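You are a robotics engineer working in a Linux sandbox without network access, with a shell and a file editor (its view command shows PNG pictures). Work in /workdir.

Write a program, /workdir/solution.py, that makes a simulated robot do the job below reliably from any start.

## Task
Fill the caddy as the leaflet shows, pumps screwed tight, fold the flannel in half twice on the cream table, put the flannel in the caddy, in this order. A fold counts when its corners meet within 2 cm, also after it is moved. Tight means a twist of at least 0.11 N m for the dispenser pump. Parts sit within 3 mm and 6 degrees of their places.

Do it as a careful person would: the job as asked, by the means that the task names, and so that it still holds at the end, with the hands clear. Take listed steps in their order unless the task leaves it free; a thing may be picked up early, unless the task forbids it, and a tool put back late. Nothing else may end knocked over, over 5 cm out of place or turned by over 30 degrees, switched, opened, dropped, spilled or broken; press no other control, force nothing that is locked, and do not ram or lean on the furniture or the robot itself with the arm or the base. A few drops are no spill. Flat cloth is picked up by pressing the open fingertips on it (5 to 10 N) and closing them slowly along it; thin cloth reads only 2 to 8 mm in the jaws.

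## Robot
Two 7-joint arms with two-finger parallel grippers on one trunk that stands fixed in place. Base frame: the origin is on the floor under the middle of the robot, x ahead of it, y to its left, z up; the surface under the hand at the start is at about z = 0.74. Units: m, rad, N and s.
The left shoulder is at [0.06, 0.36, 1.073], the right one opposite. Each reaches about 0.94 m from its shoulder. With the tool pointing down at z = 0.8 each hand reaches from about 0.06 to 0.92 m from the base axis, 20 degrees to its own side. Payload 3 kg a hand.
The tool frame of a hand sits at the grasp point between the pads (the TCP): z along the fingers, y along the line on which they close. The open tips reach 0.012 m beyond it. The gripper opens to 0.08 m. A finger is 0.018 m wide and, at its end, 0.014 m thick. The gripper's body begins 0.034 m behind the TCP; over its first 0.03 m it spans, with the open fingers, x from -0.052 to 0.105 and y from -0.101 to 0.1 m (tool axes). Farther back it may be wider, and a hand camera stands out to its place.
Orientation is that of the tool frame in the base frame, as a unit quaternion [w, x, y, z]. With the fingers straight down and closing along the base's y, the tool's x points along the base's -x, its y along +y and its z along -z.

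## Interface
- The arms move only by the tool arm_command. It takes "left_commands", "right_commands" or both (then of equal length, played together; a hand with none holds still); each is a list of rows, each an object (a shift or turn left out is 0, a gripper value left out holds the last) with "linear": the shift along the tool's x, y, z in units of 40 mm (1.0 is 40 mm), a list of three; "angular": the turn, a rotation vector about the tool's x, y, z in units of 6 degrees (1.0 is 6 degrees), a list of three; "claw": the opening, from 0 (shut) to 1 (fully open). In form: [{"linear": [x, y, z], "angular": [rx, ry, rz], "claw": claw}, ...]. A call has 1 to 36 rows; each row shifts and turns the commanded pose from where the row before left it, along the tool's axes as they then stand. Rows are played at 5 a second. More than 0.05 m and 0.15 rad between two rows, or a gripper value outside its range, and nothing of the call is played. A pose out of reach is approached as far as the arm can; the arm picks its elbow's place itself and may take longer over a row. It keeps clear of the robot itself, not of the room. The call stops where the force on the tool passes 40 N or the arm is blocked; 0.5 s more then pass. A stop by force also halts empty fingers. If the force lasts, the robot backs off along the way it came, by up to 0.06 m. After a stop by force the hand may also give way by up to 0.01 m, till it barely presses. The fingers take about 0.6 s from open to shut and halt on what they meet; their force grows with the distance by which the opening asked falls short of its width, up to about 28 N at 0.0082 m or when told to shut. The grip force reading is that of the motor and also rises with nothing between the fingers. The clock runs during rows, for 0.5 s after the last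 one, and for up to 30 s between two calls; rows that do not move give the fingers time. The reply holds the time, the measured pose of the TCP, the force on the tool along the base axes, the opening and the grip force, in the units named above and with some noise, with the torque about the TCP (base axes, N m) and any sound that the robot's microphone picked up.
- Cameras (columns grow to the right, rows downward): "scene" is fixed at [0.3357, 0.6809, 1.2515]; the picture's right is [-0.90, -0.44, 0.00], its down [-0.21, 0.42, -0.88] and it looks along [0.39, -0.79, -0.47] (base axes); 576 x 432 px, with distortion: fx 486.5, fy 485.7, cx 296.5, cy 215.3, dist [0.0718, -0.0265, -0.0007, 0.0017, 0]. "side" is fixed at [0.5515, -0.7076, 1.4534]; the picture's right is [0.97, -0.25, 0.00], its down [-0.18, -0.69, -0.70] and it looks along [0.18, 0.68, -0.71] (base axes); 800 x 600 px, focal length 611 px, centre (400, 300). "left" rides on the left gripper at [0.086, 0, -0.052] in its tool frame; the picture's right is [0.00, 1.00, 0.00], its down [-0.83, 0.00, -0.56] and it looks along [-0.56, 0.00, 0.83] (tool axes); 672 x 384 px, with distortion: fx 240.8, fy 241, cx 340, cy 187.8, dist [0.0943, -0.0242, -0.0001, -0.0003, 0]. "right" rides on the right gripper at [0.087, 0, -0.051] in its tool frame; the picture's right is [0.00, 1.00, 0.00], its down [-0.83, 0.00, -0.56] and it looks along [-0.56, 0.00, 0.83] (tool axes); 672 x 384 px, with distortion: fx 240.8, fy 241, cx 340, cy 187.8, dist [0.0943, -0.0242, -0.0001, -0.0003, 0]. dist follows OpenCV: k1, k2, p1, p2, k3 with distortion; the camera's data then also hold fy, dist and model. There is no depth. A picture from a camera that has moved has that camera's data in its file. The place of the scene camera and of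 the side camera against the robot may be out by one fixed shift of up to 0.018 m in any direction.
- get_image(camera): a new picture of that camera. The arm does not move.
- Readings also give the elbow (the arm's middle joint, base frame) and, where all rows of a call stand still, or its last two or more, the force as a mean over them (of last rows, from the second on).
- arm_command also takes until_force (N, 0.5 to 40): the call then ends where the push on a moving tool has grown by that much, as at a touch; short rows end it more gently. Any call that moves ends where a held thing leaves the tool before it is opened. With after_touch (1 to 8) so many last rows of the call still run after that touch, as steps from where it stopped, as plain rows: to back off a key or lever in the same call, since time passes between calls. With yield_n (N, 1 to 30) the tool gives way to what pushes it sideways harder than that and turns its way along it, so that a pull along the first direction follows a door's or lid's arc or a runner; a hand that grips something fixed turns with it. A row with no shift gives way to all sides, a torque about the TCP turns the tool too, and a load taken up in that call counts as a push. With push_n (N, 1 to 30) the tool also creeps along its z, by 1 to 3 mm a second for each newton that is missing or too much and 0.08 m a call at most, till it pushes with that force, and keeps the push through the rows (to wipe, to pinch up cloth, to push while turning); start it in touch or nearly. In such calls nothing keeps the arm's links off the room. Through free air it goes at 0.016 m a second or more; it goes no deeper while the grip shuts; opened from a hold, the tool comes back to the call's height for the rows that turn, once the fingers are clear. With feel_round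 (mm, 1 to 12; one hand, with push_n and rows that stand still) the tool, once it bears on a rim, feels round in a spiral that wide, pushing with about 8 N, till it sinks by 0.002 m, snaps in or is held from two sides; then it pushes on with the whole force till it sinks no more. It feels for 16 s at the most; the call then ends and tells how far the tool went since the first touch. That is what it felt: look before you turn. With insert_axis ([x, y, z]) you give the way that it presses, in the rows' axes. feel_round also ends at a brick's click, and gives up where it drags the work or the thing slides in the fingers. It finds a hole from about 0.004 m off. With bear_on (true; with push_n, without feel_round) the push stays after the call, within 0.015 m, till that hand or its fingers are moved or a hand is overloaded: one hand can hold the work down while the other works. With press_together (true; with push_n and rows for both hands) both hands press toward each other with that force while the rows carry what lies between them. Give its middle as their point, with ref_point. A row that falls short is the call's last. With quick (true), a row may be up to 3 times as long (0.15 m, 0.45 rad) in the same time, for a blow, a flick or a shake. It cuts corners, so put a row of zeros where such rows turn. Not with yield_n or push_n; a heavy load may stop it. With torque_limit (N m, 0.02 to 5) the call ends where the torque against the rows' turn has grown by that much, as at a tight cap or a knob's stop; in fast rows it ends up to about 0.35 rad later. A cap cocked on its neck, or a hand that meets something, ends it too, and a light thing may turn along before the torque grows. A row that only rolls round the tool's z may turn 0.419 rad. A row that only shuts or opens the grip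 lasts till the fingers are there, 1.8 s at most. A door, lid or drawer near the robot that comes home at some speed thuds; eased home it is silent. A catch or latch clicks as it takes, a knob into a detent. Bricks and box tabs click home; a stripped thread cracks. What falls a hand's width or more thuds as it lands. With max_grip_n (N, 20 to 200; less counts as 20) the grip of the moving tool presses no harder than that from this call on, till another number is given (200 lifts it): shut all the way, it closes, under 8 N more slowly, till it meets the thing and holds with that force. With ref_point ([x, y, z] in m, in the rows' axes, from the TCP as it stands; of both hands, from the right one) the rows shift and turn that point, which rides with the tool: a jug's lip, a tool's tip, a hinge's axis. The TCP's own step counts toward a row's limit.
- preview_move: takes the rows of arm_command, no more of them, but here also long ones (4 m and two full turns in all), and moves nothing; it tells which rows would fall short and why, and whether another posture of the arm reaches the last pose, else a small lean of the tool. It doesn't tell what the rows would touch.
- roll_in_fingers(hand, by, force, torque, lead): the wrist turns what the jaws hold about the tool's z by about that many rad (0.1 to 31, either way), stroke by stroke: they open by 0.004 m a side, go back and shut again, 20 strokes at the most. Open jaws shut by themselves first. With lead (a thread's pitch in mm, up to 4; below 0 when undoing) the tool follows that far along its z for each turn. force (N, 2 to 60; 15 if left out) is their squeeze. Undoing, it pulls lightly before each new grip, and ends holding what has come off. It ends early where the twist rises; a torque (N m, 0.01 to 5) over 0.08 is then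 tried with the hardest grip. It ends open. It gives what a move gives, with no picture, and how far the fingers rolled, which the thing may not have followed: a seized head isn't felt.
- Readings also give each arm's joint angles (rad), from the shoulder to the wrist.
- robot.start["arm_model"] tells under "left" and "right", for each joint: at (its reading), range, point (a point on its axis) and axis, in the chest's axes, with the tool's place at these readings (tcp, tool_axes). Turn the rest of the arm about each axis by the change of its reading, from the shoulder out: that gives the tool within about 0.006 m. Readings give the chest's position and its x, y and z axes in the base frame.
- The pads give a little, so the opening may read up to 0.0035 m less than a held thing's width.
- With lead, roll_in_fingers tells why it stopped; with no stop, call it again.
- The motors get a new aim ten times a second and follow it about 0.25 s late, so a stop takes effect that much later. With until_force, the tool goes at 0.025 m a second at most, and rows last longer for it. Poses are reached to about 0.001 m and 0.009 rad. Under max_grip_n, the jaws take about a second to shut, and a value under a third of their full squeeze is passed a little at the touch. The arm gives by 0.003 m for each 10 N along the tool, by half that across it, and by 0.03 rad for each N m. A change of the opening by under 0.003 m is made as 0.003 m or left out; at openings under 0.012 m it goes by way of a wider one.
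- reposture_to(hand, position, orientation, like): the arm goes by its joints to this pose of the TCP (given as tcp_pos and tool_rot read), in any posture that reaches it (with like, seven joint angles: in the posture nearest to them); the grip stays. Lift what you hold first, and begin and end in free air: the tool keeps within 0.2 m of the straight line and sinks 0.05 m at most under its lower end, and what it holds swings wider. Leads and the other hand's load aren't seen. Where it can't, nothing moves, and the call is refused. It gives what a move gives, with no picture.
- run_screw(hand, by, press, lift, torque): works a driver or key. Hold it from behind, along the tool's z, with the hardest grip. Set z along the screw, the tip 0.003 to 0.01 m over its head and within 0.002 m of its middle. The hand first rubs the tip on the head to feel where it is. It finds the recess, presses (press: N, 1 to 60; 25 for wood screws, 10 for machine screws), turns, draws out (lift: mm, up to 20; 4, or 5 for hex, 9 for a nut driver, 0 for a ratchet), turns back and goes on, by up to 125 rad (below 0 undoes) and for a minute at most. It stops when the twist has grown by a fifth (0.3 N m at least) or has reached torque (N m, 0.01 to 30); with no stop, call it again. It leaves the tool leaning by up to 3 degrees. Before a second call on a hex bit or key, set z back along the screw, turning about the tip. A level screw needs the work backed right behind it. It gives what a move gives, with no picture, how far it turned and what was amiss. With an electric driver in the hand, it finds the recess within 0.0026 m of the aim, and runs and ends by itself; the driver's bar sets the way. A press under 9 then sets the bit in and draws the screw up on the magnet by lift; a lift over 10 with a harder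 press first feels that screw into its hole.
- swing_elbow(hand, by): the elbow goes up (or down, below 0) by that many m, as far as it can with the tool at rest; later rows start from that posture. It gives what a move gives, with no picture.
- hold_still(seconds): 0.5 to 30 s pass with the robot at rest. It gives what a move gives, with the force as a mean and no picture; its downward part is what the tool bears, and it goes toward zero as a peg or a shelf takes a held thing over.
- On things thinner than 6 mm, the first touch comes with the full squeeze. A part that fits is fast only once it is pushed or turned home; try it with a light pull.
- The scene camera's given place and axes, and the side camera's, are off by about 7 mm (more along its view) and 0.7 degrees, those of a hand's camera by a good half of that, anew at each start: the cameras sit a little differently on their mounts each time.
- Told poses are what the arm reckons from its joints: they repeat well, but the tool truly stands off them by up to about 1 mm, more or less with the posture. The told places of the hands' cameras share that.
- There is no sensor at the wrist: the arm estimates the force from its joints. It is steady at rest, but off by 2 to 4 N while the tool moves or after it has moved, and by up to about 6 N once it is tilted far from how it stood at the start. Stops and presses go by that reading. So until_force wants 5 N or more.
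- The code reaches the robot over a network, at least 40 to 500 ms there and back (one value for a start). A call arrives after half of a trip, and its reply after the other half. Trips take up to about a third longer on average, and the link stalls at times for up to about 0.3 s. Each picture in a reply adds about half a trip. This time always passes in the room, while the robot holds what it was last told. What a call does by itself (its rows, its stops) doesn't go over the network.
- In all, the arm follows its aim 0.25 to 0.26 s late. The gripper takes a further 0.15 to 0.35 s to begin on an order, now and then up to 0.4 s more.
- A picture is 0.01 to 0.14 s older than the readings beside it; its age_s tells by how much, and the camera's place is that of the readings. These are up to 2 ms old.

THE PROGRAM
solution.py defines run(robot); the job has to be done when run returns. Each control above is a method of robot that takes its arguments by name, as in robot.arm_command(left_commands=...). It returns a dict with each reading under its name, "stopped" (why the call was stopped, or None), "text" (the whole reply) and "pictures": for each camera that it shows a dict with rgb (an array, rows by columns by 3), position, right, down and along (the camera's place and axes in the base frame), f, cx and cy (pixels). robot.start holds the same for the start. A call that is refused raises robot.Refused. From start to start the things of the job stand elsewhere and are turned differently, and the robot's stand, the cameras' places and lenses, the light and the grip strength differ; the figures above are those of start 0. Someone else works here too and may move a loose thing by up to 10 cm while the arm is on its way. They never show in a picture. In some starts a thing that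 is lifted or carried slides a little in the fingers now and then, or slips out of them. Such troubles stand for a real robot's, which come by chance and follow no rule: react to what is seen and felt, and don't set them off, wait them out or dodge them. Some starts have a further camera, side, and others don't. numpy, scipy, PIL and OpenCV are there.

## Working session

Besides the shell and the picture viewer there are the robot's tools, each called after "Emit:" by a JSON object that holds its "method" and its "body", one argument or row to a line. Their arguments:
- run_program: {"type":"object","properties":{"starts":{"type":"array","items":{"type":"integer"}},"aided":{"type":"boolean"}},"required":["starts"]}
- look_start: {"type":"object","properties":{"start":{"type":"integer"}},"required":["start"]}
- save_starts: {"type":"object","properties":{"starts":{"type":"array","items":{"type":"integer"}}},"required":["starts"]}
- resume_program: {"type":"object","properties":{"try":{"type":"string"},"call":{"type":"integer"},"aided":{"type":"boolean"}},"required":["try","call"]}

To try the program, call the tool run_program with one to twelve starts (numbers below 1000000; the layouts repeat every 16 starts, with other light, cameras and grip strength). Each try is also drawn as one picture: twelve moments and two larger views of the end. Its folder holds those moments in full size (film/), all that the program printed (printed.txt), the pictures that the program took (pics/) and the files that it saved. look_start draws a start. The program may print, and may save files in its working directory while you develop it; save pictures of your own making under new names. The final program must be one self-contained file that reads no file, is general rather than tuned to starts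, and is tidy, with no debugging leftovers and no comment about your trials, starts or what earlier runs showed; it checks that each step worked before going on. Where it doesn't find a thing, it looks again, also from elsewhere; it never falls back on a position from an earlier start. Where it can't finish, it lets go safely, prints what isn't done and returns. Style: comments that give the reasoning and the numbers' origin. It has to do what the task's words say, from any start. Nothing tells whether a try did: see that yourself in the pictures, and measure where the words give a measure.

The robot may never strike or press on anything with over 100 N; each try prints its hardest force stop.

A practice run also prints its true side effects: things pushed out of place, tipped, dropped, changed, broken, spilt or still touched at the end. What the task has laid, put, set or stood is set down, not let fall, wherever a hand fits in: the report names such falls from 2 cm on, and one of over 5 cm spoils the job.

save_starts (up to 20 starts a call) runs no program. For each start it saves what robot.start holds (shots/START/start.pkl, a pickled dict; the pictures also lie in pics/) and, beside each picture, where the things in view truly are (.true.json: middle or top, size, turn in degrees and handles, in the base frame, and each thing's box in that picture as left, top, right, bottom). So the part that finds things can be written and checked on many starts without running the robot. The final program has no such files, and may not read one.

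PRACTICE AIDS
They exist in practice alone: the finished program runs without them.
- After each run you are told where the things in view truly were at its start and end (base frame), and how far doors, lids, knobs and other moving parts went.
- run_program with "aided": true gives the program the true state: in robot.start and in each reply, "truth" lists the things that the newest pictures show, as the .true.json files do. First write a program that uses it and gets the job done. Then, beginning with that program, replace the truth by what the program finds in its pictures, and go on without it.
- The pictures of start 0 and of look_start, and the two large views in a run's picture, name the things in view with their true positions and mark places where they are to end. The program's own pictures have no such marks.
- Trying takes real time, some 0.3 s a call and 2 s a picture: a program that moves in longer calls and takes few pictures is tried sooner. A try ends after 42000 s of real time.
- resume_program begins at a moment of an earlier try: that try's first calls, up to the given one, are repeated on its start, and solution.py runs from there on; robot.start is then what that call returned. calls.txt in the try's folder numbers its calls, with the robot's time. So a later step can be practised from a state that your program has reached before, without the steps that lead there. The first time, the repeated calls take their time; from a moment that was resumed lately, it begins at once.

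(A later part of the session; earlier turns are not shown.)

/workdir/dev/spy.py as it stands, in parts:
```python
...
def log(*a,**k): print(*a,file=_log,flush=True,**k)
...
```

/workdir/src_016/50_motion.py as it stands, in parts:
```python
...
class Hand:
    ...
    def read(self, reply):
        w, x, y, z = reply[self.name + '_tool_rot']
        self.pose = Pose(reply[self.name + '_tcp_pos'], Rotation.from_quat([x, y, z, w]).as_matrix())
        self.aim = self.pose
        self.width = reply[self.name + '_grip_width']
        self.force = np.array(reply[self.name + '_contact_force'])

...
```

```bash
cd /workdir && cat > /tmp/t3.py <<'E'
import glob,re,numpy as np,sys
def gaps(c): return max(np.linalg.norm((c[i]-c[j])[:2]) for i in range(4) for j in range(i))
for b in ('007','008','009','010'):
  for d in sorted(glob.glob(f'runs/{b}_start*'),key=lambda d:int(d.split('start')[1])):
    L=open(d+'/log.txt').read()
    try: T=eval(L[L.index('{'):L.index('}')+1])
    except Exception: continue
    A=re.findall(r'^(\S+) cloth (\[\[.*\]\])',L,re.M); D={k:np.array(eval(v))*1000 for k,v in A}
    if 'fold2' not in D or A[-1][0]=='fold2': continue
    print(d[5:],{k:v for k,v in T.items() if k in('carry','mode','op3','d3')},'%d -> %s %d'%(gaps(D['fold2']),A[-1][0],gaps(D[A[-1][0]])))
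E
python3 /tmp/t3.py; sed -n 114,140p dev/e9.py | cut -c1-330
```

```text
007_start0 {'carry': 'straddle'} 190 -> end 169
007_start1 {'carry': 'along'} 284 -> end 178
007_start3 {'carry': 'edge'} 259 -> end 259
007_start4 {'carry': 'deep'} 298 -> end 124
007_start5 {'carry': 'along'} 204 -> end 162
007_start6 {'carry': 'edge'} 276 -> end 276
007_start8 {'carry': 'deep'} 253 -> end 253
007_start9 {'carry': 'straddle'} 246 -> end 246
007_start11 {'carry': 'edge'} 244 -> end 244
007_start13 {'carry': 'deep'} 201 -> end 150
007_start14 {'carry': 'straddle'} 251 -> end 205
007_start15 {'carry': 'along'} 263 -> end 218
008_start0 {} 39 -> end 84
008_start4 {} 56 -> end 53
008_start8 {} 49 -> end 49
009_start53 {'mode': 'corner', 'op3': 0.06, 'd3': 0.03} 274 -> end 246
010_start0 {'mode': 'right', 'op3': 0.06, 'd3': 0} 24 -> end 108
010_start4 {'mode': 'near', 'op3': 0.06, 'd3': 0} 19 -> end 117
010_start5 {'mode': 'crease', 'op3': 0.06, 'd3': 0} 19 -> end 24
010_start16 {'mode': 'corner', 'op3': 0.06, 'd3': 0.012} 18 -> end 212
010_start20 {'mode': 'right', 'op3': 0.076, 'd3': 0} 16 -> end 19
010_start21 {'mode': 'near', 'op3': 0.076, 'd3': 0} 27 -> end 32
010_start32 {'mode': 'crease', 'op3': 0.076, 'd3': 0} 30 -> end 46
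010_start36 {'mode': 'corner', 'op3': 0.076, 'd3': 0.02} 25 -> end 222
010_start37 {'mode': 'right', 'op3': 0.06, 'd3': 0.03} 16 -> end 117
010_start48 {'mode': 'near', 'op3': 0.06, 'd3': 0.03} 18 -> end 18
010_start52 {'mode': 'crease', 'op3': 0.06, 'd3': 0.03} 36 -> end 34
010_start53 {'mode': 'corner', 'op3': 0.06, 'd3': 0.03} 21 -> end 38
    L.move(L.pose.shifted(at(-v*0.02,0.05)),speed=0.08)
def carry(A,o,cad):
    L,R=A.hands; (c,_,yaw)=cv2.minAreaRect(o.points.astype(np.float32)*1000); c=np.array(c)/1000; yaw=wrap(yaw,90); mode=T['mode']; op=T['op3']
    a={'right':yaw+90,'near':yaw,'crease':yaw-90,'corner':yaw+135}[mode]; side={'right':1,'near':-1,'crease':-1,'corner':1}[mode]
    A.move({L:[park(L)],R:[Pose(at(c-[0.03,0.03],0.9),tool(a-90*side))]},opening=WIDE,settle=1); look(R,'dhr')
    u=towards(a); w=towards(yaw if mode!='near' else yaw+90)
    if mode=='corner':
        k=o.points[o.farthest(yaw-135)]; dd=towards(yaw+45); g=k+dd*T['d3']; op=2*T['d3']+0.03; p0=Pose(at(g,0.751),tool(yaw+45))
        R.move(p0.raised_to(0.80),p0.raised_to(0.77),opening=op,settle=1); R.move(p0,speed=0.04,pressing=True); n=8
        A.play({R:[p0.shifted([0,0,0.001*k]) for k in range(1,n+1)]},[op*(1-k/n) for k in range(1,n+1)],pressing=True); R.grip(0); log('corner',R.width,R.force)
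        R.move(R.aim.shifted([0,0,0.025]),speed=0.08); u=dd; back=(c-g)@u; lat=0; aim=cad.yaw+135
    else:
        lat=T['d3']; near=o.points[np.abs((o.points-c)@w+lat)<0.015]; p=c-w*lat+u*((near-c)@u).min()
        edge_pinch(A,{R:(p,a,side)},op,T['anchor3'],4,T['delta3'],gap=0.011,tag='d'); back=(c-R.pose.xy)@u; aim=cad.yaw+90+90*side
    look(R,'dpr'); S.cloth('lift3'); g=R.pose.xy.copy(); y0=a-90*side; turn=aim-heading(u); rel=yawed(turn)[:2,:2]@(g-c)
    tray=cad.points([TRAY_X,0,0])[:2]; end=tray+rel; e=towards(aim); y1=y0+turn; log('lay',back,turn,end)
    R.move(R.leaning(at(g+u*0.04,0.84),y0),R.leaning(at(g+u*0.06,0.99),y0),speed=0.1); S.cloth('hang3'); look(R,'hang3')
    reach=0.06 if mode!='corner' else 0.085
    R.move(R.leaning(at(tray+e*(reach+0.02),0.99),y1),R.leaning(at(tray+e*(reach+0.02),0.92 if mode!='corner' else 0.96),y1),speed=0.15,settle=3); S.cloth('carried')
    R.move(R.leaning(at(tray+e*reach,0.875 if mode!='corner' else 0.92),y1),Pose(at(end,T['z3']+0.008),tool(y1,T['ll3'],aim)),Pose(at(end,T['z3']),tool(y1,T['ll3'],aim)),speed=0.07,settle=1); S.cloth('laid3'); look(R,'laid3')
    release(A,{R:aim},0.06 if mode!='corner' else 0.05,0.7 if mode!='corner' else 0); S.cloth('opened3')
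    R.move(R.pose.shifted(at(-e*0.015,0.06)),speed=0.08); R.move(Pose(at(tray-[0.04,0],0.95),tool(0)),opening=WIDE,settle=1); look(R,'end'); return S.cloth('end')
def gaps(c): return np.round(sorted(np.linalg.norm((c[i]-c[j])[:2])*1000 for i in range(4) for j in range(i))).astype(int).tolist()
def run(robot):
    global S,T
    S=Spy(robot); A=Arms(S); t0=time.time(); k=STARTS.index(start_number())
    T=dict(byaw=6,op=[0.05,0.056][k%2],anchor=[0.5,1][(k//2)%2],delta=[0.0028,0.0035,0.0042][k//4],inset=0.025,taut=0.003,z1=0.775,shift=0.004,xl=[0.80,0.815][k//6],
```

```bash
cd /workdir; ls; wc -l src/*.py; ls runs | tail -30
```

```text
__pycache__
dev
pics
py
runs
shots
solution.py
src
src_011
src_013
src_016
start0
v
    18 src/00_head.py
   109 src/10_geometry.py
   158 src/20_things.py
   143 src/30_pictures.py
   170 src/40_fitting.py
   103 src/45_outline.py
   176 src/50_motion.py
   164 src/60_scene.py
    99 src/65_planning.py
   100 src/67_sliding.py
   325 src/70_filling.py
   316 src/80_flannel.py
    51 src/90_run.py
  1932 total
011_start20
011_start21
011_start32
011_start36
011_start37
011_start4
011_start48
011_start5
011_start52
011_start53
012_start12
012_start3
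013_start12
013_start3
014_start12
015_start100
015_start101
016_start101
017_start100
017_start101
017_start102
017_start103
017_start104
017_start105
017_start106
017_start107
017_start108
017_start109
017_start110
017_start111
```

```bash
cd /workdir; cat src/00_head.py src/10_geometry.py src/20_things.py
```

```text
"""Fill the basin caddy as its leaflet shows, fold the flannel twice and lay it in the tray."""
import collections
import contextlib
import functools
import heapq
import itertools
import math

import cv2
import numpy as np
from scipy.optimize import least_squares
from scipy.spatial.transform import Rotation


class Trouble(Exception):
    """A step can't be completed."""


# ---------------------------------------------------------------------------------------------
# Geometry. Lengths are in m; headings, yaws and leans are in degrees.
# ---------------------------------------------------------------------------------------------
TABLE = 0.74
UP = np.array([0.0, 0.0, 1.0])


def unit(v):
    return np.asarray(v, float) / np.linalg.norm(v)


def heading(v):
    return math.degrees(math.atan2(v[1], v[0]))


def towards(angle):
    return np.array([math.cos(math.radians(angle)), math.sin(math.radians(angle))])


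def wrap(angle, period=360.0):
    return (angle + period / 2) % period - period / 2


def at(xy, z):
    return np.array([xy[0], xy[1], z])


def dist(a, b):
    return float(np.linalg.norm(np.subtract(a, b)))


def rotation(vector):
    return Rotation.from_rotvec(vector).as_matrix()


def rotvec(matrix):
    return Rotation.from_matrix(matrix).as_rotvec()


def yawed(angle):
    (c, s) = towards(angle)
    return np.array([[c, -s, 0.0], [s, c, 0.0], [0.0, 0.0, 1.0]])


def tipped(lean, toward):
    """The turn that swings a thing's lower end by `lean` toward the heading `toward`."""
    return rotation(at(towards(toward - 90), 0.0) * math.radians(lean))


def tool(yaw=0.0, lean=0.0, toward=None):
    """Fingers down, the hand's camera looking along `yaw`; then the fingers lean `toward`."""
    return tipped(lean, yaw if toward is None else toward) @ yawed(yaw) @ np.diag([-1.0, 1.0, -1.0])


def box_corners(low, high):
    return np.array(list(itertools.product(*zip(low, high))), float)


class Pose:
    """A place and an orientation."""

    def __init__(self, p, R):
        self.p, self.R = np.array(p, float), np.array(R, float)

    @classmethod
    def standing(cls, x, y, yaw, z=TABLE):
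        return cls([x, y, z], yawed(yaw))

    def __matmul__(self, other):
        return Pose(self.points(other.p), self.R @ other.R)

    def points(self, local):
        return np.asarray(local, float) @ self.R.T + self.p

    def local(self, points):
        return (np.asarray(points, float) - self.p) @ self.R

    def inverse(self):
        return Pose(-self.p @ self.R, self.R.T)

    def shifted(self, by):
        return Pose(self.p + by, self.R)

    def raised_to(self, z):
        return Pose(at(self.p, z), self.R)

    def turned(self, angle):
        return Pose(self.p, self.R @ yawed(angle))

    def nudged(self, step):
        """Shifted by step[:3] and turned by step[3:] (rad), both along its own axes."""
        return self @ Pose(step[:3], rotation(step[3:]))

    def between(self, other, share):
        return Pose(self.p + (other.p - self.p) * share,
                    self.R @ rotation(rotvec(self.R.T @ other.R) * share))

    def angle_to(self, other):
        return math.degrees(np.linalg.norm(rotvec(self.R.T @ other.R)))

    @property
    def xy(self):
        return self.p[:2]

    @property
    def yaw(self):
        return heading(self.R[:, 0])


# ---------------------------------------------------------------------------------------------
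# The things, as measured. Each has its origin in the middle of its underside, z up.
# ---------------------------------------------------------------------------------------------
# Mixes of red, green and blue in which a thing is darker than what lies round it. Wood has 0.55 as
# much blue as red in light and in shade, so NOT_WOOD is zero all over it. The other three are about
# zero on all that is grey, so that shadows, gloss and lettering make no edges.
GREY, ANY_CHANGE, NOT_WOOD = np.ones(3) / 3, np.zeros(3), np.array([-0.55, 0.0, 1.0])
NOT_PURPLE, NOT_BLUE, NOT_GREEN = np.array([[-0.8, 2.0, -1.2], [1.0, 0.0, -0.9], [2.0, -2.2, 0.3]])


def rectangle(length, width, x=0.0, y=0.0):
    return np.array([[1, -1], [1, 1], [-1, 1], [-1, -1]]) * [length / 2, width / 2] + [x, y]


def circle(diameter):
    """Twenty corners; 1.008 sets the sides as far inside the circle as the corners are outside."""
    return np.array([towards(a) for a in range(0, 360, 18)]) * diameter / 2 * 1.008


def shell(low, high, pitch=0.011):
    """Points all over the surface of a box."""
    steps = [np.linspace(a, b, 1 + math.ceil((b - a) / pitch)) for a, b in zip(low, high)]
    grid = np.stack(np.meshgrid(*steps), -1).reshape(-1, 3)
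    return grid[((grid == low) | (grid == high)).any(1)]


class Prism:
    """An upright convex piece. Its edges are looked for in the colour mix `dark_in`, if any."""

    def __init__(self, polygon, bottom, top, dark_in=None, rounding=0.0):
        self.dark_in, self.rounding = dark_in, rounding
        self.corners = np.array([at(p, z) for z in (bottom, top) for p in polygon])
        self.low, self.high = self.corners.min(0), self.corners.max(0)
        sides = [at(unit([d[1], -d[0]]), 0.0) for d in np.roll(polygon, -1, axis=0) - polygon]
        self.normals = np.array(sides + [UP, -UP])
        self.offsets = (self.corners @ self.normals.T).max(0)
        self.edges = []
        for k, side in enumerate(sides):
            after = (k + 1) % len(sides)
            inward = -rounding * (side + sides[k - 1]), -rounding * (side + sides[after])
            low = [at(polygon[i], bottom + rounding) + d for i, d in zip((k, after), inward)]
            high = [at(polygon[i], top - rounding) + d for i, d in zip((k, after), inward)]
            self.edges += [(*low, side, -UP), (*high, side, UP), (low[0], high[0], side, sides[k - 1])]

    def contour(self, eye):
        """Its edges that stand against the background as seen from `eye`: (from, to, outward, mix)."""
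        found = []
        for a, b, one, other in self.edges if self.dark_in is not None else ():
            sight = eye - (a + b) / 2
            if (one @ sight > 0) != (other @ sight > 0):
                out = unit(np.cross(b - a, sight))
                out *= np.sign(out @ (one + other))
                found.append((a + out * self.rounding, b + out * self.rounding, out, self.dark_in))
        return found

    def core(self):
        """Points inside it, well off its faces."""
        size = self.high - self.low
        inset = np.minimum(0.2 * size, 0.012)
        steps = [np.linspace(a, b, max(4, round(length / 0.025)))
                 for a, b, length in zip(self.low + inset, self.high - inset, size)]
        return np.array(list(itertools.product(*steps)))

    def gap(self, points):
        """How near these points come to it, at the least."""
        return (points @ self.normals.T - self.offsets).max(1).min()

    def hides(self, points, eye, margin):
        """Which of the sight lines from these points to `eye` pass within `margin` of it."""
        slopes = (eye - points) @ self.normals.T + 1e-12
        shares = (self.offsets + margin - points @ self.normals.T) / slopes
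        return np.where(slopes < 0, shares, 0.0).max(1) < np.where(slopes > 0, shares, 1.0).min(1)


class Body:
    """A shape: `prisms` as seen (the first has its colour), `openings` in its top, `solids` as felt.

    It is the same again after a turn by `symmetry` about its z, and is gripped at one of the
    heights `grips` on that axis.
    """

    def __init__(self, name, colour, prisms, symmetry=360.0, grips=(), openings=(), solids=None):
        self.name, self.colour, self.symmetry, self.grips = name, colour, symmetry, grips
        self.prisms, self.openings, self.solids = prisms, openings, solids or prisms
        self.corners = np.vstack([prism.corners for prism in prisms])
        self.size = prisms[0].high - prisms[0].low
        self.middle = prisms[0].corners.mean(0)
        self.skin = np.vstack([shell(prism.low, prism.high) for prism in prisms])
        coloured = [prism for prism in prisms if prism.dark_in is prisms[0].dark_in]
        self.coloured = np.vstack([prism.corners for prism in coloured])
        self.core = np.vstack([prism.core() for prism in coloured])
        self.telling = 32 * len(coloured)     # so many points of the core have to be in sight

    def rims(self):
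        """The edges of the openings: going outward from the top face, it gets darker."""
        top = self.corners[:, 2].max()
        for polygon in self.openings:
            for a, b in zip(polygon, np.roll(polygon, -1, axis=0)):
                yield at(a, top), at(b, top), at(unit([a[1] - b[1], b[0] - a[0]]), 0.0), -GREY


# The caddy's x runs from the pockets to the tray; -y is its front, with the hand wash's pocket.
POCKET_X, POCKET_Y, TRAY_X = -0.0966, 0.0677, 0.031
FLOOR, RIM = 0.006, 0.030
WALLS = [rectangle(0.26, 0.006, 0.0, -0.095), rectangle(0.26, 0.006, 0.0, 0.095),
         rectangle(0.006, 0.196, 0.127), rectangle(0.009, 0.196, -0.1255), rectangle(0.0104, 0.196, -0.0672),
         rectangle(0.0485, 0.0304, POCKET_X, -0.0283), rectangle(0.0485, 0.0304, POCKET_X, 0.0283)]
CADDY = Body('caddy', 'wood', [Prism(rectangle(0.26, 0.196), 0.0, RIM, NOT_WOOD)],
             openings=[rectangle(0.186, 0.184, TRAY_X), rectangle(0.0485, 0.0262, POCKET_X),
                       rectangle(0.0485, 0.0485, POCKET_X, POCKET_Y),
                       rectangle(0.0485, 0.0485, POCKET_X, -POCKET_Y)],
             solids=[Prism(rectangle(0.26, 0.196), 0.0, FLOOR)] + [Prism(wall, 0.0, RIM) for wall in WALLS])
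SOAP = Body('soap', 'purple', [Prism(rectangle(0.046, 0.024), 0.0, 0.062, NOT_PURPLE, 0.004)], 180.0,
            (0.046, 0.053, 0.016))
NECK_TOP = 0.098
LOTION, WASH = (
    Body(name, colour, [Prism(rectangle(0.046, 0.046), 0.0, 0.084, mix, 0.003), Prism(circle(0.024), 0.084, NECK_TOP)],
         90.0, (0.072, 0.078), [circle(0.017)])
    for name, colour, mix in (('hand lotion', 'blue', NOT_BLUE), ('hand wash', 'green', NOT_GREEN)))
HOLDER = Body('pump holder', 'wood', [Prism(rectangle(0.11, 0.06), 0.0, 0.075, NOT_WOOD)], 180.0)
# A pump's origin is the underside of its collar; the spout points along -y. Its prisms are the
# head, the spout, its nozzle, the stem, the chrome collar and the dip tube.
COLLAR, TUBE = 0.031, 0.062
LOOSE, TIGHT = NECK_TOP - 0.003, NECK_TOP - 0.012     # the collar's height on its bottle
PUMP = Body('pump', 'black', [
    Prism(circle(0.0195), 0.031, 0.0425, GREY, 0.0005),
    Prism(rectangle(0.0058, 0.025, 0.0, -0.0125), 0.0345, 0.0402, GREY, 0.0025),
    Prism(rectangle(0.005, 0.007, 0.0, -0.0255), 0.0325, 0.0385, GREY, 0.002),
    Prism(circle(0.008), 0.018, 0.031, GREY), Prism(circle(COLLAR), 0.0, 0.018, ANY_CHANGE),
    Prism(circle(0.0055), -TUBE, 0.0, ANY_CHANGE)], grips=(0.0155,))


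class Thing:
    """A body and where it is; its pose is None while that isn't known."""

    def __init__(self, body, pose=None):
        self.body, self.pose = body, pose

    @property
    def middle(self):
        return self.pose.points(self.body.middle)

    @property
    def upright(self):
        return abs(self.pose.R[2, 2]) > 0.98

    def under(self, point):
        return all(np.abs(self.pose.local(point)[:2]) < self.body.size[:2] / 2)

    def gap(self, points):
        local = self.pose.local(points)
        return min(solid.gap(local) for solid in self.body.solids)

    def hides(self, points, eye, margin=0.0015):
        local, eye = self.pose.local(points), self.pose.local(eye)
        return np.any([solid.hides(local, eye, margin) for solid in self.body.solids], axis=0)
```

```bash
cd /workdir; cat src/30_pictures.py src/40_fitting.py src/45_outline.py
```

```text
# ---------------------------------------------------------------------------------------------
# Pictures
# ---------------------------------------------------------------------------------------------
# Colours are judged against the cream table in the same picture, which takes out exposure and
# colour cast: (log red/green, log blue/green) gives a hue (from, to) and a least strength.
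HUES = {'wood': (-85, -25, 0.18), 'pink': (-12, 70, 0.11), 'purple': (36, 88, 0.16),
        'blue': (94, 150, 0.15), 'green': (165, 245, 0.09)}
# Where things may be: the table top inside its wooden rim (x from, x to, y from, y to).
TOP = (0.578, 1.25, -0.648, 0.608)


def blobs(mask, least):
    """The connected parts of a mask with at least so many pixels, largest first."""
    _, labels, stats, _ = cv2.connectedComponentsWithStats(mask.astype(np.uint8), connectivity=4)
    order = 1 + np.argsort(-stats[1:, cv2.CC_STAT_AREA])
    return [labels == k for k in order if stats[k, cv2.CC_STAT_AREA] >= least]


def grown(mask, pixels):
    size = 2 * abs(pixels) + 1
    disc = cv2.getStructuringElement(cv2.MORPH_ELLIPSE, (size, size))
    return (cv2.dilate if pixels > 0 else cv2.erode)(mask.astype(np.uint8), disc) > 0


def pick(image, uv):
    return image[np.round(uv[:, 1]).astype(int), np.round(uv[:, 0]).astype(int)]


def sample(image, uv):
    uv = np.clip(uv, -10.0, 2000.0).astype(np.float32)
    flat = uv.reshape(-1, 1, 2) if uv.ndim == 2 else uv
    values = cv2.remap(image, flat[..., 0], flat[..., 1], cv2.INTER_LINEAR)
    return values.reshape(uv.shape[:-1] + image.shape[2:])


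class Shot:
    """A hand camera's picture. `mount` is that camera's offset from its told place (see nudged)."""

    def __init__(self, picture, hand, opening, mount, cream=None):
        self.rgb = np.asarray(picture['rgb'])[..., :3].astype(np.float32)
        self.size = self.rgb.shape[:2]
        axes = np.array([picture['right'], picture['down'], picture['along']], float).T
        self.told = Pose(picture['position'], Rotation.from_matrix(axes).as_matrix())
        self.focal = np.array([picture['f'], picture.get('fy', picture['f'])], float)
        self.centre = np.array([picture['cx'], picture['cy']], float)
        self.dist = np.array(picture.get('dist', np.zeros(5)), float)
        self.hand, self.opening = hand, opening
        self.remount(mount)
        self.fingers = self.finger_mask()
        self.judge_colours(cream)

    def remount(self, mount):
        self.camera = self.told.nudged(np.asarray(mount, float))

    def project(self, points, camera=None):
        c = (camera or self.camera).local(points)
        # Points far outside the view are kept outside: the lens's polynomial would fold them back.
        depth = np.maximum(c[..., 2], 0.4 * np.hypot(c[..., 0], c[..., 1]) + 1e-6)
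        x, y = c[..., 0] / depth, c[..., 1] / depth
        k1, k2, p1, p2, k3 = self.dist
        r2 = np.minimum(x * x + y * y, 3.0)
        g = 1 + r2 * (k1 + r2 * (k2 + r2 * k3))
        return np.stack([x * g + 2 * p1 * x * y + p2 * (r2 + 2 * x * x),
                         y * g + p1 * (r2 + 2 * y * y) + 2 * p2 * x * y], -1) * self.focal + self.centre

    def on_level(self, uv, z):
        """Where the sight lines through these pixels meet the height z."""
        matrix = np.array([[self.focal[0], 0, self.centre[0]], [0, self.focal[1], self.centre[1]], [0, 0, 1]])
        flat = cv2.undistortPoints(np.asarray(uv, float).reshape(-1, 1, 2), matrix, self.dist)[:, 0]
        rays = np.c_[flat, np.ones(len(flat))] @ self.camera.R.T
        along = (z - self.camera.p[2]) / np.minimum(rays[:, 2], -1e-3)
        return (self.camera.p + rays * along[:, None]).reshape(np.shape(uv)[:-1] + (3,))

    def inside(self, uv, margin=2):
        return ((uv >= margin) & (uv < np.array(self.size[::-1]) - 1 - margin)).all(-1)

    def outline(self, points):
        """The mask of the convex body with these corners."""
        points = np.asarray(points, float)
        if len(points) <= 8:
            # Midpoints too, since the lens bends long edges.
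            points = ((points[:, None] + points[None]) / 2).reshape(-1, 3)
        mask = np.zeros(self.size, np.uint8)
        hull = cv2.convexHull(np.round(self.project(points) * 16).astype(np.int32))
        cv2.fillConvexPoly(mask, hull, 1, shift=4)
        return mask > 0

    def finger_mask(self):
        """Pads and the links behind them, which splay outward."""
        mask = np.zeros(self.size, bool)
        for side in (-1, 1):
            y = self.opening / 2
            pad = box_corners([-0.009, y + 0.001, -0.012], [0.009, y + 0.015, 0.012])
            link = np.vstack([box_corners([-0.009, y + 0.005, -0.012], [0.009, y + 0.016, 0.008]),
                              box_corners([-0.012, y + 0.006, -0.045], [0.014, y + 0.03, -0.03])])
            for part in (pad, link):
                mask |= self.outline(self.hand.points(part * [1, side, 1]))
        return grown(mask, 3)

    def judge_colours(self, earlier):
        xs, ys = np.meshgrid(np.arange(0.59, 1.0, 0.006), np.arange(TOP[2], TOP[3], 0.006))
        uv = self.project(np.stack([xs, ys, 0 * xs + TABLE], -1).reshape(-1, 3))
        uv = uv[self.inside(uv)].astype(int)
        uv = uv[~self.fingers[uv[:, 1], uv[:, 0]]]
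        seen = self.rgb[uv[:, 1], uv[:, 0]] if len(uv) > 50 else self.rgb.reshape(-1, 3)
        if earlier is not None:
            # A camera keeps its colour cast, so an earlier picture tells which tints can be table.
            like = np.ptp(np.log((seen + 4) / (earlier + 4)), axis=1) < 0.11
            seen = seen[like] if like.sum() > 30 else seen
        # In this mix the table is lighter than bottles, wood and even the sheen of the flannel.
        mix = seen @ [-0.5, 1.0, 0.0]
        low, high = np.percentile(mix, [75, 97])
        self.cream = cream = np.median(seen[(mix >= low) & (mix <= high)], axis=0)
        self.tone = self.rgb / cream
        logs = np.log((cv2.GaussianBlur(self.rgb, (0, 0), 0.8) + 4) / (cream + 4))
        red, blue = logs[..., 0] - logs[..., 1], logs[..., 2] - logs[..., 1]
        self.light, self.strength = logs[..., 1], np.hypot(red, blue)
        self.hue = np.degrees(np.arctan2(blue, red))

    @functools.lru_cache(maxsize=64)
    def mask(self, colour):
        if colour == 'black':
            found = (self.light < -1.25) & (self.strength < 0.28)
        elif colour == 'cream':
            found = (self.light > -0.3) & (self.strength < 0.08)
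        else:
            start, end, least = HUES[colour]
            found = ((self.hue - start) % 360 < end - start) & (self.strength > least)
        return found & ~self.fingers

    def table_mask(self, margin=0.0):
        """The pixels that look at the table top, or at most `margin` past its edge."""
        rows, columns = np.mgrid[0:self.size[0]:4, 0:self.size[1]:4]
        ground = self.on_level(np.stack([columns + 1.5, rows + 1.5], -1), TABLE)
        within = ((ground[..., :2] + margin > TOP[::2]) & (ground[..., :2] - margin < TOP[1::2])).all(-1)
        return cv2.resize(within.astype(np.uint8), self.size[::-1], interpolation=cv2.INTER_NEAREST) > 0

    def from_above(self, image, low, high, z, cell):
        """The picture redrawn as a map of the level z: rows run along x, columns along y."""
        xs, ys = np.meshgrid(np.arange(low[0], high[0], cell), np.arange(low[1], high[1], cell), indexing='ij')
        return sample(image.astype(np.float32), self.project(np.stack([xs, ys, 0 * xs + z], -1)))


# ---------------------------------------------------------------------------------------------
# Fitting the things' shapes to pictures
# ---------------------------------------------------------------------------------------------
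ON_TABLE = (0, 1, 5)      # the ways a thing can move on the table: along x and y, about z
IN_JAWS = (0, 1, 2, 4)    # between the pads: a shift, and a turn about the line of closing
ON_THREAD = (2, 5)        # along z and about it
ANY_WAY = tuple(range(6))


def in_sight(shot, points, others):
    """Which of these points show in the picture, past the fingers and the other things."""
    uv = shot.project(points)
    seen = shot.inside(uv, 4)
    seen[seen] = ~pick(shot.fingers, uv[seen])
    for other in others:
        seen &= ~other.hides(points, shot.camera.p)
    return seen


def edge_points(shot, body, pose, others):
    """Points along the body's visible edges, about 5 px apart: place, normal in the picture, mix."""
    eye = pose.local(shot.camera.p)
    places, runs, outs, mixes, owners = [], [], [], [], []
    for owner, edges in enumerate([prism.contour(eye) for prism in body.prisms] + [body.rims()]):
        for a, b, out, mix in edges:
            count = int(np.clip(dist(*shot.project(pose.points([a, b]))) / 5, 1, 25))
            places += [a + (b - a) * (k + 1) / (count + 1) for k in range(count)]
            for column, value in zip((runs, outs, mixes, owners), (unit(b - a), out, mix, owner)):
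                column += [value] * count
    places, runs, outs, mixes, owners = map(np.array, (places, runs, outs, mixes, owners))
    uv = shot.project(pose.points(places))
    along, outward = (shot.project(pose.points(places + way * 1e-4)) - uv for way in (runs, outs))
    normals = along[:, ::-1] * [1, -1] / (np.linalg.norm(along, axis=1, keepdims=True) + 1e-12)
    normals *= np.sign((outward * normals).sum(1))[:, None]
    keep = in_sight(shot, pose.points(places), others)
    # The body's own prisms hide an edge too. In front of one of its own colour it has no contrast,
    # so there the whole sight line is tested, from 0.2 m behind the point on.
    behind = places + (places - eye) * 0.2 / np.linalg.norm(places - eye, axis=1, keepdims=True)
    for owner, prism in enumerate(body.prisms if len(body.prisms) > 1 else ()):
        same = True if prism.dark_in is None else (mixes == prism.dark_in).all(1, keepdims=True)
        keep &= np.isin(owners, (owner, len(body.prisms))) | ~prism.hides(np.where(same, behind, places), eye, 0.0005)
    return places[keep], normals[keep], mixes[keep]


def edge_offsets(shot, uv, normals, mixes, reach):
    """How far along its normal each point's mix rises most steeply (px), and whether it does."""
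    steps = np.arange(-reach - 1.5, reach + 1.6, 0.5)
    line = uv[:, None] + normals[:, None] * steps[None, :, None]
    beside = normals[:, None, ::-1] * [1, -1]
    values = sum(sample(shot.tone, line + beside * k) for k in (-2, -1, 0, 1, 2)) / 5
    slopes, steps = (values[:, 4:] - values[:, :-4]) / 2, steps[2:-2]
    slope = np.where(mixes.any(1)[:, None], (slopes * mixes[:, None]).sum(-1), np.abs(slopes).mean(-1))
    # Of two like edges the nearer is the likelier.
    best = 1 + np.argmax((slope * np.exp(-0.5 * (steps / reach) ** 2))[:, 1:-1], axis=1)
    before, peak, after = (slope[np.arange(len(uv)), best + k] for k in (-1, 0, 1))
    bend = np.minimum(before - 2 * peak + after, -1e-6)
    return steps[best] + 0.5 * np.clip((before - after) / (2 * bend), -1, 1), peak > 0.015


def align(body, pose, shots, others=(), frame=None, ways=ON_TABLE, mount=None, reaches=(9, 5, 3, 2.5)):
    """Move the body, in the given ways of `frame`, till its edges lie on those in the pictures.

    With `mount` (an array, changed in place) the camera's offset is found along with it.
    Returns the pose and the share of its visible edge points that lie within 1.3 px of an edge.
    """
    share = 0.0
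    for reach in reaches:
        pivot = frame or Pose(pose.points(body.middle), np.eye(3))
        marks, expected = [], 0
        for shot in shots:
            local, normals, mixes = edge_points(shot, body, pose, others)
            if len(local):
                uv = shot.project(pose.points(local))
                offsets, sure = edge_offsets(shot, uv, normals, mixes, reach)
                marks.append((shot, local[sure], normals[sure], (uv + normals * offsets[:, None])[sure]))
                expected += len(local)
        if sum(len(mark[1]) for mark in marks) < 10:
            return pose, 0.0

        def moved(x):
            step = np.zeros(6)
            step[list(ways)] = x[:len(ways)]
            return pivot.nudged(step) @ pivot.inverse() @ pose

        def misses(x):
            placed = moved(x)
            found = [((shot.project(placed.points(local), None if mount is None else shot.told.nudged(x[-6:]))
                       - target) * normals).sum(1) for shot, local, normals, target in marks]
            # Weak springs keep what the pictures leave open where it is: 1 px for 20 mm or 0.2 rad,
            # and for the mount's stated error of about 5 mm and 0.01 rad.
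            springs = [x[:len(ways)] / np.where(np.array(ways) < 3, 0.02, 0.2)]
            if mount is not None:
                springs.append(x[-6:] / np.repeat([0.005, 0.01], 3))
            return np.concatenate(found + springs)

        start = np.zeros(len(ways)) if mount is None else np.r_[np.zeros(len(ways)), mount]
        result = least_squares(misses, start, loss='cauchy', f_scale=reach / 4, x_scale=1e-3, max_nfev=30)
        pose = moved(result.x)
        if mount is not None:
            mount[:] = result.x[-6:]
            for shot in shots:
                shot.remount(mount)
        share = float((np.abs(result.fun[:-len(start)]) < 1.3).sum() / expected)
    return pose, share


def spot_caddy(shot, others):
    """The caddy is the one wooden rectangle of its size; its pockets tell the ends apart."""
    cell, low, high = 0.004, (TOP[0] - 0.05, TOP[2] - 0.05), (1.12, 0.35)
    wood = shot.from_above(shot.mask('wood') * 1.0 - shot.mask('cream'), low, high, TABLE + RIM, cell)
    grid = np.stack(np.meshgrid(*[np.arange(-48, 49) * cell] * 2, indexing='ij'), -1)
    best = (-np.inf,)
    for yaw in range(-180, 0, 3):
        beyond = (np.abs(grid @ yawed(yaw)[:2, :2]) - CADDY.size[:2] / 2).max(-1)
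        score = cv2.filter2D(wood, -1, (beyond < 0) - 1.5 * ((beyond > 0) & (beyond < 0.02)),
                             borderType=cv2.BORDER_CONSTANT)
        best = max(best, (float(score.max()), yaw, *np.unravel_index(score.argmax(), score.shape)))
    x, y = np.add(low, np.multiply(best[2:], cell))
    return max((align(CADDY, Pose.standing(x, y, best[1] + turn), [shot], others) for turn in (0, 180)),
               key=lambda fit: fit[1])


def resting(body, attitude, xy, level):
    """The body in that attitude, its middle over xy and its lowest corner on the level."""
    lowest = (body.corners @ attitude.T)[:, 2].min()
    return Pose(at(xy - (attitude @ body.middle)[:2], level - lowest), attitude)


def hull_of(points):
    return cv2.convexHull(np.asarray(points, np.float32))


def overlap(one, other):
    """The area that two convex outlines share, as a share of what they cover together."""
    common = cv2.intersectConvexConvex(one, other)[0]
    return common / max(cv2.contourArea(one) + cv2.contourArea(other) - common, 1.0)


def centre_of(outline):
    moments = cv2.moments(outline)
    return np.array([moments['m10'], moments['m01']]) / max(moments['m00'], 1e-6)


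def guesses(shot, body, blob, attitudes, level):
    """For each attitude, the pose whose outline covers a blob of the body's colour best."""
    seen = hull_of(np.argwhere(blob)[:, ::-1])
    found = []
    for attitude in attitudes:
        height = resting(body, attitude, np.zeros(2), level).points(body.middle)[2]
        aim = shot.on_level(centre_of(seen), height)[:2]
        options = []
        for yaw in np.arange(0.0, body.symmetry if attitude[2, 2] > 0.9 else 360.0, 10.0):
            pose = resting(body, yawed(yaw) @ attitude, aim, level)
            drawn = centre_of(hull_of(shot.project(pose.points(body.coloured))))
            pose = pose.shifted(at(aim - shot.on_level(drawn, height)[:2], 0.0))
            options.append((overlap(seen, hull_of(shot.project(pose.points(body.coloured)))), pose))
        found.append(max(options, key=lambda option: option[0]))
    return [pose for cover, pose in found if cover > 0.35]


def agreement(body, pose, shots, others):
    """How much of the body shows its colour, less what shows bare table: -1 to 1, 0 if out of sight."""
    core, right, total = pose.points(body.core), 0, 0
    for shot in shots:
        uv = shot.project(core[in_sight(shot, core, others)])
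        right += int(pick(shot.mask(body.colour), uv).sum()) - int(pick(shot.mask('cream'), uv).sum())
        total += len(uv)
    return right / max(total, body.telling)


# ---------------------------------------------------------------------------------------------
# The flannel's outline
# ---------------------------------------------------------------------------------------------
SIDE, LAYER = 0.277, 0.006      # the flannel's side and thickness, as measured
PITCH = 0.002                   # the spacing of an outline's points


class Outline:
    """The flannel's border on the table: points running anticlockwise, and which were really seen."""

    def __init__(self, shot, height=LAYER):
        found = blobs(grown(grown(shot.mask('pink'), 1), -1) & shot.table_mask(0.08), 400)
        if not found:
            raise Trouble('the flannel is not in view')
        uv = max(cv2.findContours(found[0].astype(np.uint8), cv2.RETR_EXTERNAL, cv2.CHAIN_APPROX_NONE)[0], key=len)[:, 0]
        seen = shot.inside(uv) & ~grown(shot.fingers, 3)[uv[:, 1], uv[:, 0]]
        uv = sum(np.roll(uv, k, axis=0) for k in range(-2, 3)) / 5
        low, high = (shot.on_level(uv, z)[:, :2] for z in (TABLE, TABLE + height))
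        if cv2.contourArea(low.astype(np.float32), oriented=True) < 0:
            low, high, seen = low[::-1], high[::-1], seen[::-1]
        # Of a side that faces the camera the foot is seen against the table, else the upper edge.
        along = np.roll(low, -4, axis=0) - np.roll(low, 4, axis=0)
        facing = (along[:, ::-1] * [1, -1] * (shot.camera.xy - low)).sum(1) > 0
        points = np.where(facing[:, None], low, high)
        way = np.r_[0, np.cumsum(np.linalg.norm(np.diff(points, axis=0), axis=1))]
        picks = np.searchsorted(way, np.arange(0, way[-1], PITCH))
        self.points, self.seen = points[picks], seen[picks]
        moments = cv2.moments(self.points.astype(np.float32) * 1000)
        self.area = moments['m00'] / 1e6
        self.middle = np.array([moments['m10'], moments['m01']]) / max(moments['m00'], 1e-6) / 1000
        _, sides, self.yaw = cv2.minAreaRect(self.points.astype(np.float32) * 1000)
        self.sides = np.sort(sides) / 1000

    def stretch(self, start, first, last):
        """The points from `first` to `last` m along the border from the point with index `start`."""
        return self.points[(start + np.arange(round(first / PITCH), round(last / PITCH) + 1)) % len(self.points)]

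    def farthest(self, angle):
        """The index of the point that lies farthest toward this heading."""
        return int(np.argmax(np.where(self.seen, self.points @ towards(angle), -np.inf)))

    def tips(self):
        """The border's points (index, angle, heading inward) where it bends by 55 degrees or more."""
        arms = [np.roll(self.points, k, axis=0) - self.points for k in (-15, 15)]
        ahead, behind = (np.degrees(np.arctan2(arm[:, 1], arm[:, 0])) for arm in arms)
        angles = np.where(self.seen, (behind - ahead) % 360, 360.0)
        sharpest = angles == np.min([np.roll(angles, k) for k in range(-15, 16)], axis=0)
        found = np.flatnonzero(sharpest & (angles > 35) & (angles < 125))
        return [(k, angles[k], ahead[k] + angles[k] / 2) for k in found]

    def corner(self, angle, reach=0.05):
        """The corner toward this heading, where the lines of its two hems cross, and how far the
        border is from being such a square corner (m)."""
        start = self.farthest(angle)
        lines, fault = [], 0.0
        for run in (self.stretch(start, -reach, -0.008), self.stretch(start, 0.008, reach)):
            normal = np.linalg.svd(run - run.mean(0))[2][1]
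            lines.append((normal, normal @ run.mean(0)))
            fault = max(fault, np.abs((run - run.mean(0)) @ normal).max())
        skew = abs(lines[0][0] @ lines[1][0])
        if skew > 0.6:
            return self.points[start], reach
        crossing = np.linalg.solve(*map(np.array, zip(*lines)))
        fault = max(fault, dist(crossing, self.points[start]) - 0.002, skew * reach / 2)
        return (crossing if fault < 0.006 else self.points[start]), fault

    def bow(self, first, last):
        """How far the border between two of its points strays from the straight line."""
        run = self.stretch(first, 0.0, (last - first) % len(self.points) * PITCH)
        return float(np.abs((run - run[0]) @ towards(heading(run[-1] - run[0]) + 90)).max())

    def edge_point(self, corner, direction, distance, outward):
        """The border's outermost point about so far from a corner along an edge."""
        offsets = self.points[self.seen] - corner
        near = offsets[np.abs(offsets @ direction - distance) < 0.015]
        if not len(near):
            raise Trouble("the flannel's edge is not in view")
        return corner + direction * distance + outward * (near @ outward).max()


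def lower_corner(shot, toward_crease, inward):
    """From a hand that holds a flap: the lower layer's corner on its side.

    The lower hem's foot is seen on the table. The flap's side stands in the upright plane through
    that line, so sight lines are cut with the plane and only those near the table are kept.
    """
    outline = Outline(shot, 0.0)
    u, v = towards(toward_crease), towards(inward)
    points = outline.points[outline.seen]
    corner = points[np.argmin(points @ (u + 3 * v))]
    along, across = (points - corner) @ u, (points - corner) @ v
    foot = (along > 0.02) & (along < 0.1) & (np.abs(across) < 0.025)
    if foot.sum() < 20:
        raise Trouble('the lower hem is not in view')
    slope, offset = np.polyfit(along[foot], across[foot], 1)
    u, v = unit(u + slope * v), unit(v - slope * u)
    eye = shot.camera.xy
    share = ((corner - eye) @ v + offset) / np.maximum((points - eye) @ v, 1e-3)
    cut = eye + (points - eye) * share[:, None]
    low = np.abs((shot.camera.p[2] - TABLE) * (1 - share)) < 0.008
    return u * np.min((cut @ u)[low], initial=corner @ u + 0.02) + v * (corner @ v + offset)
```

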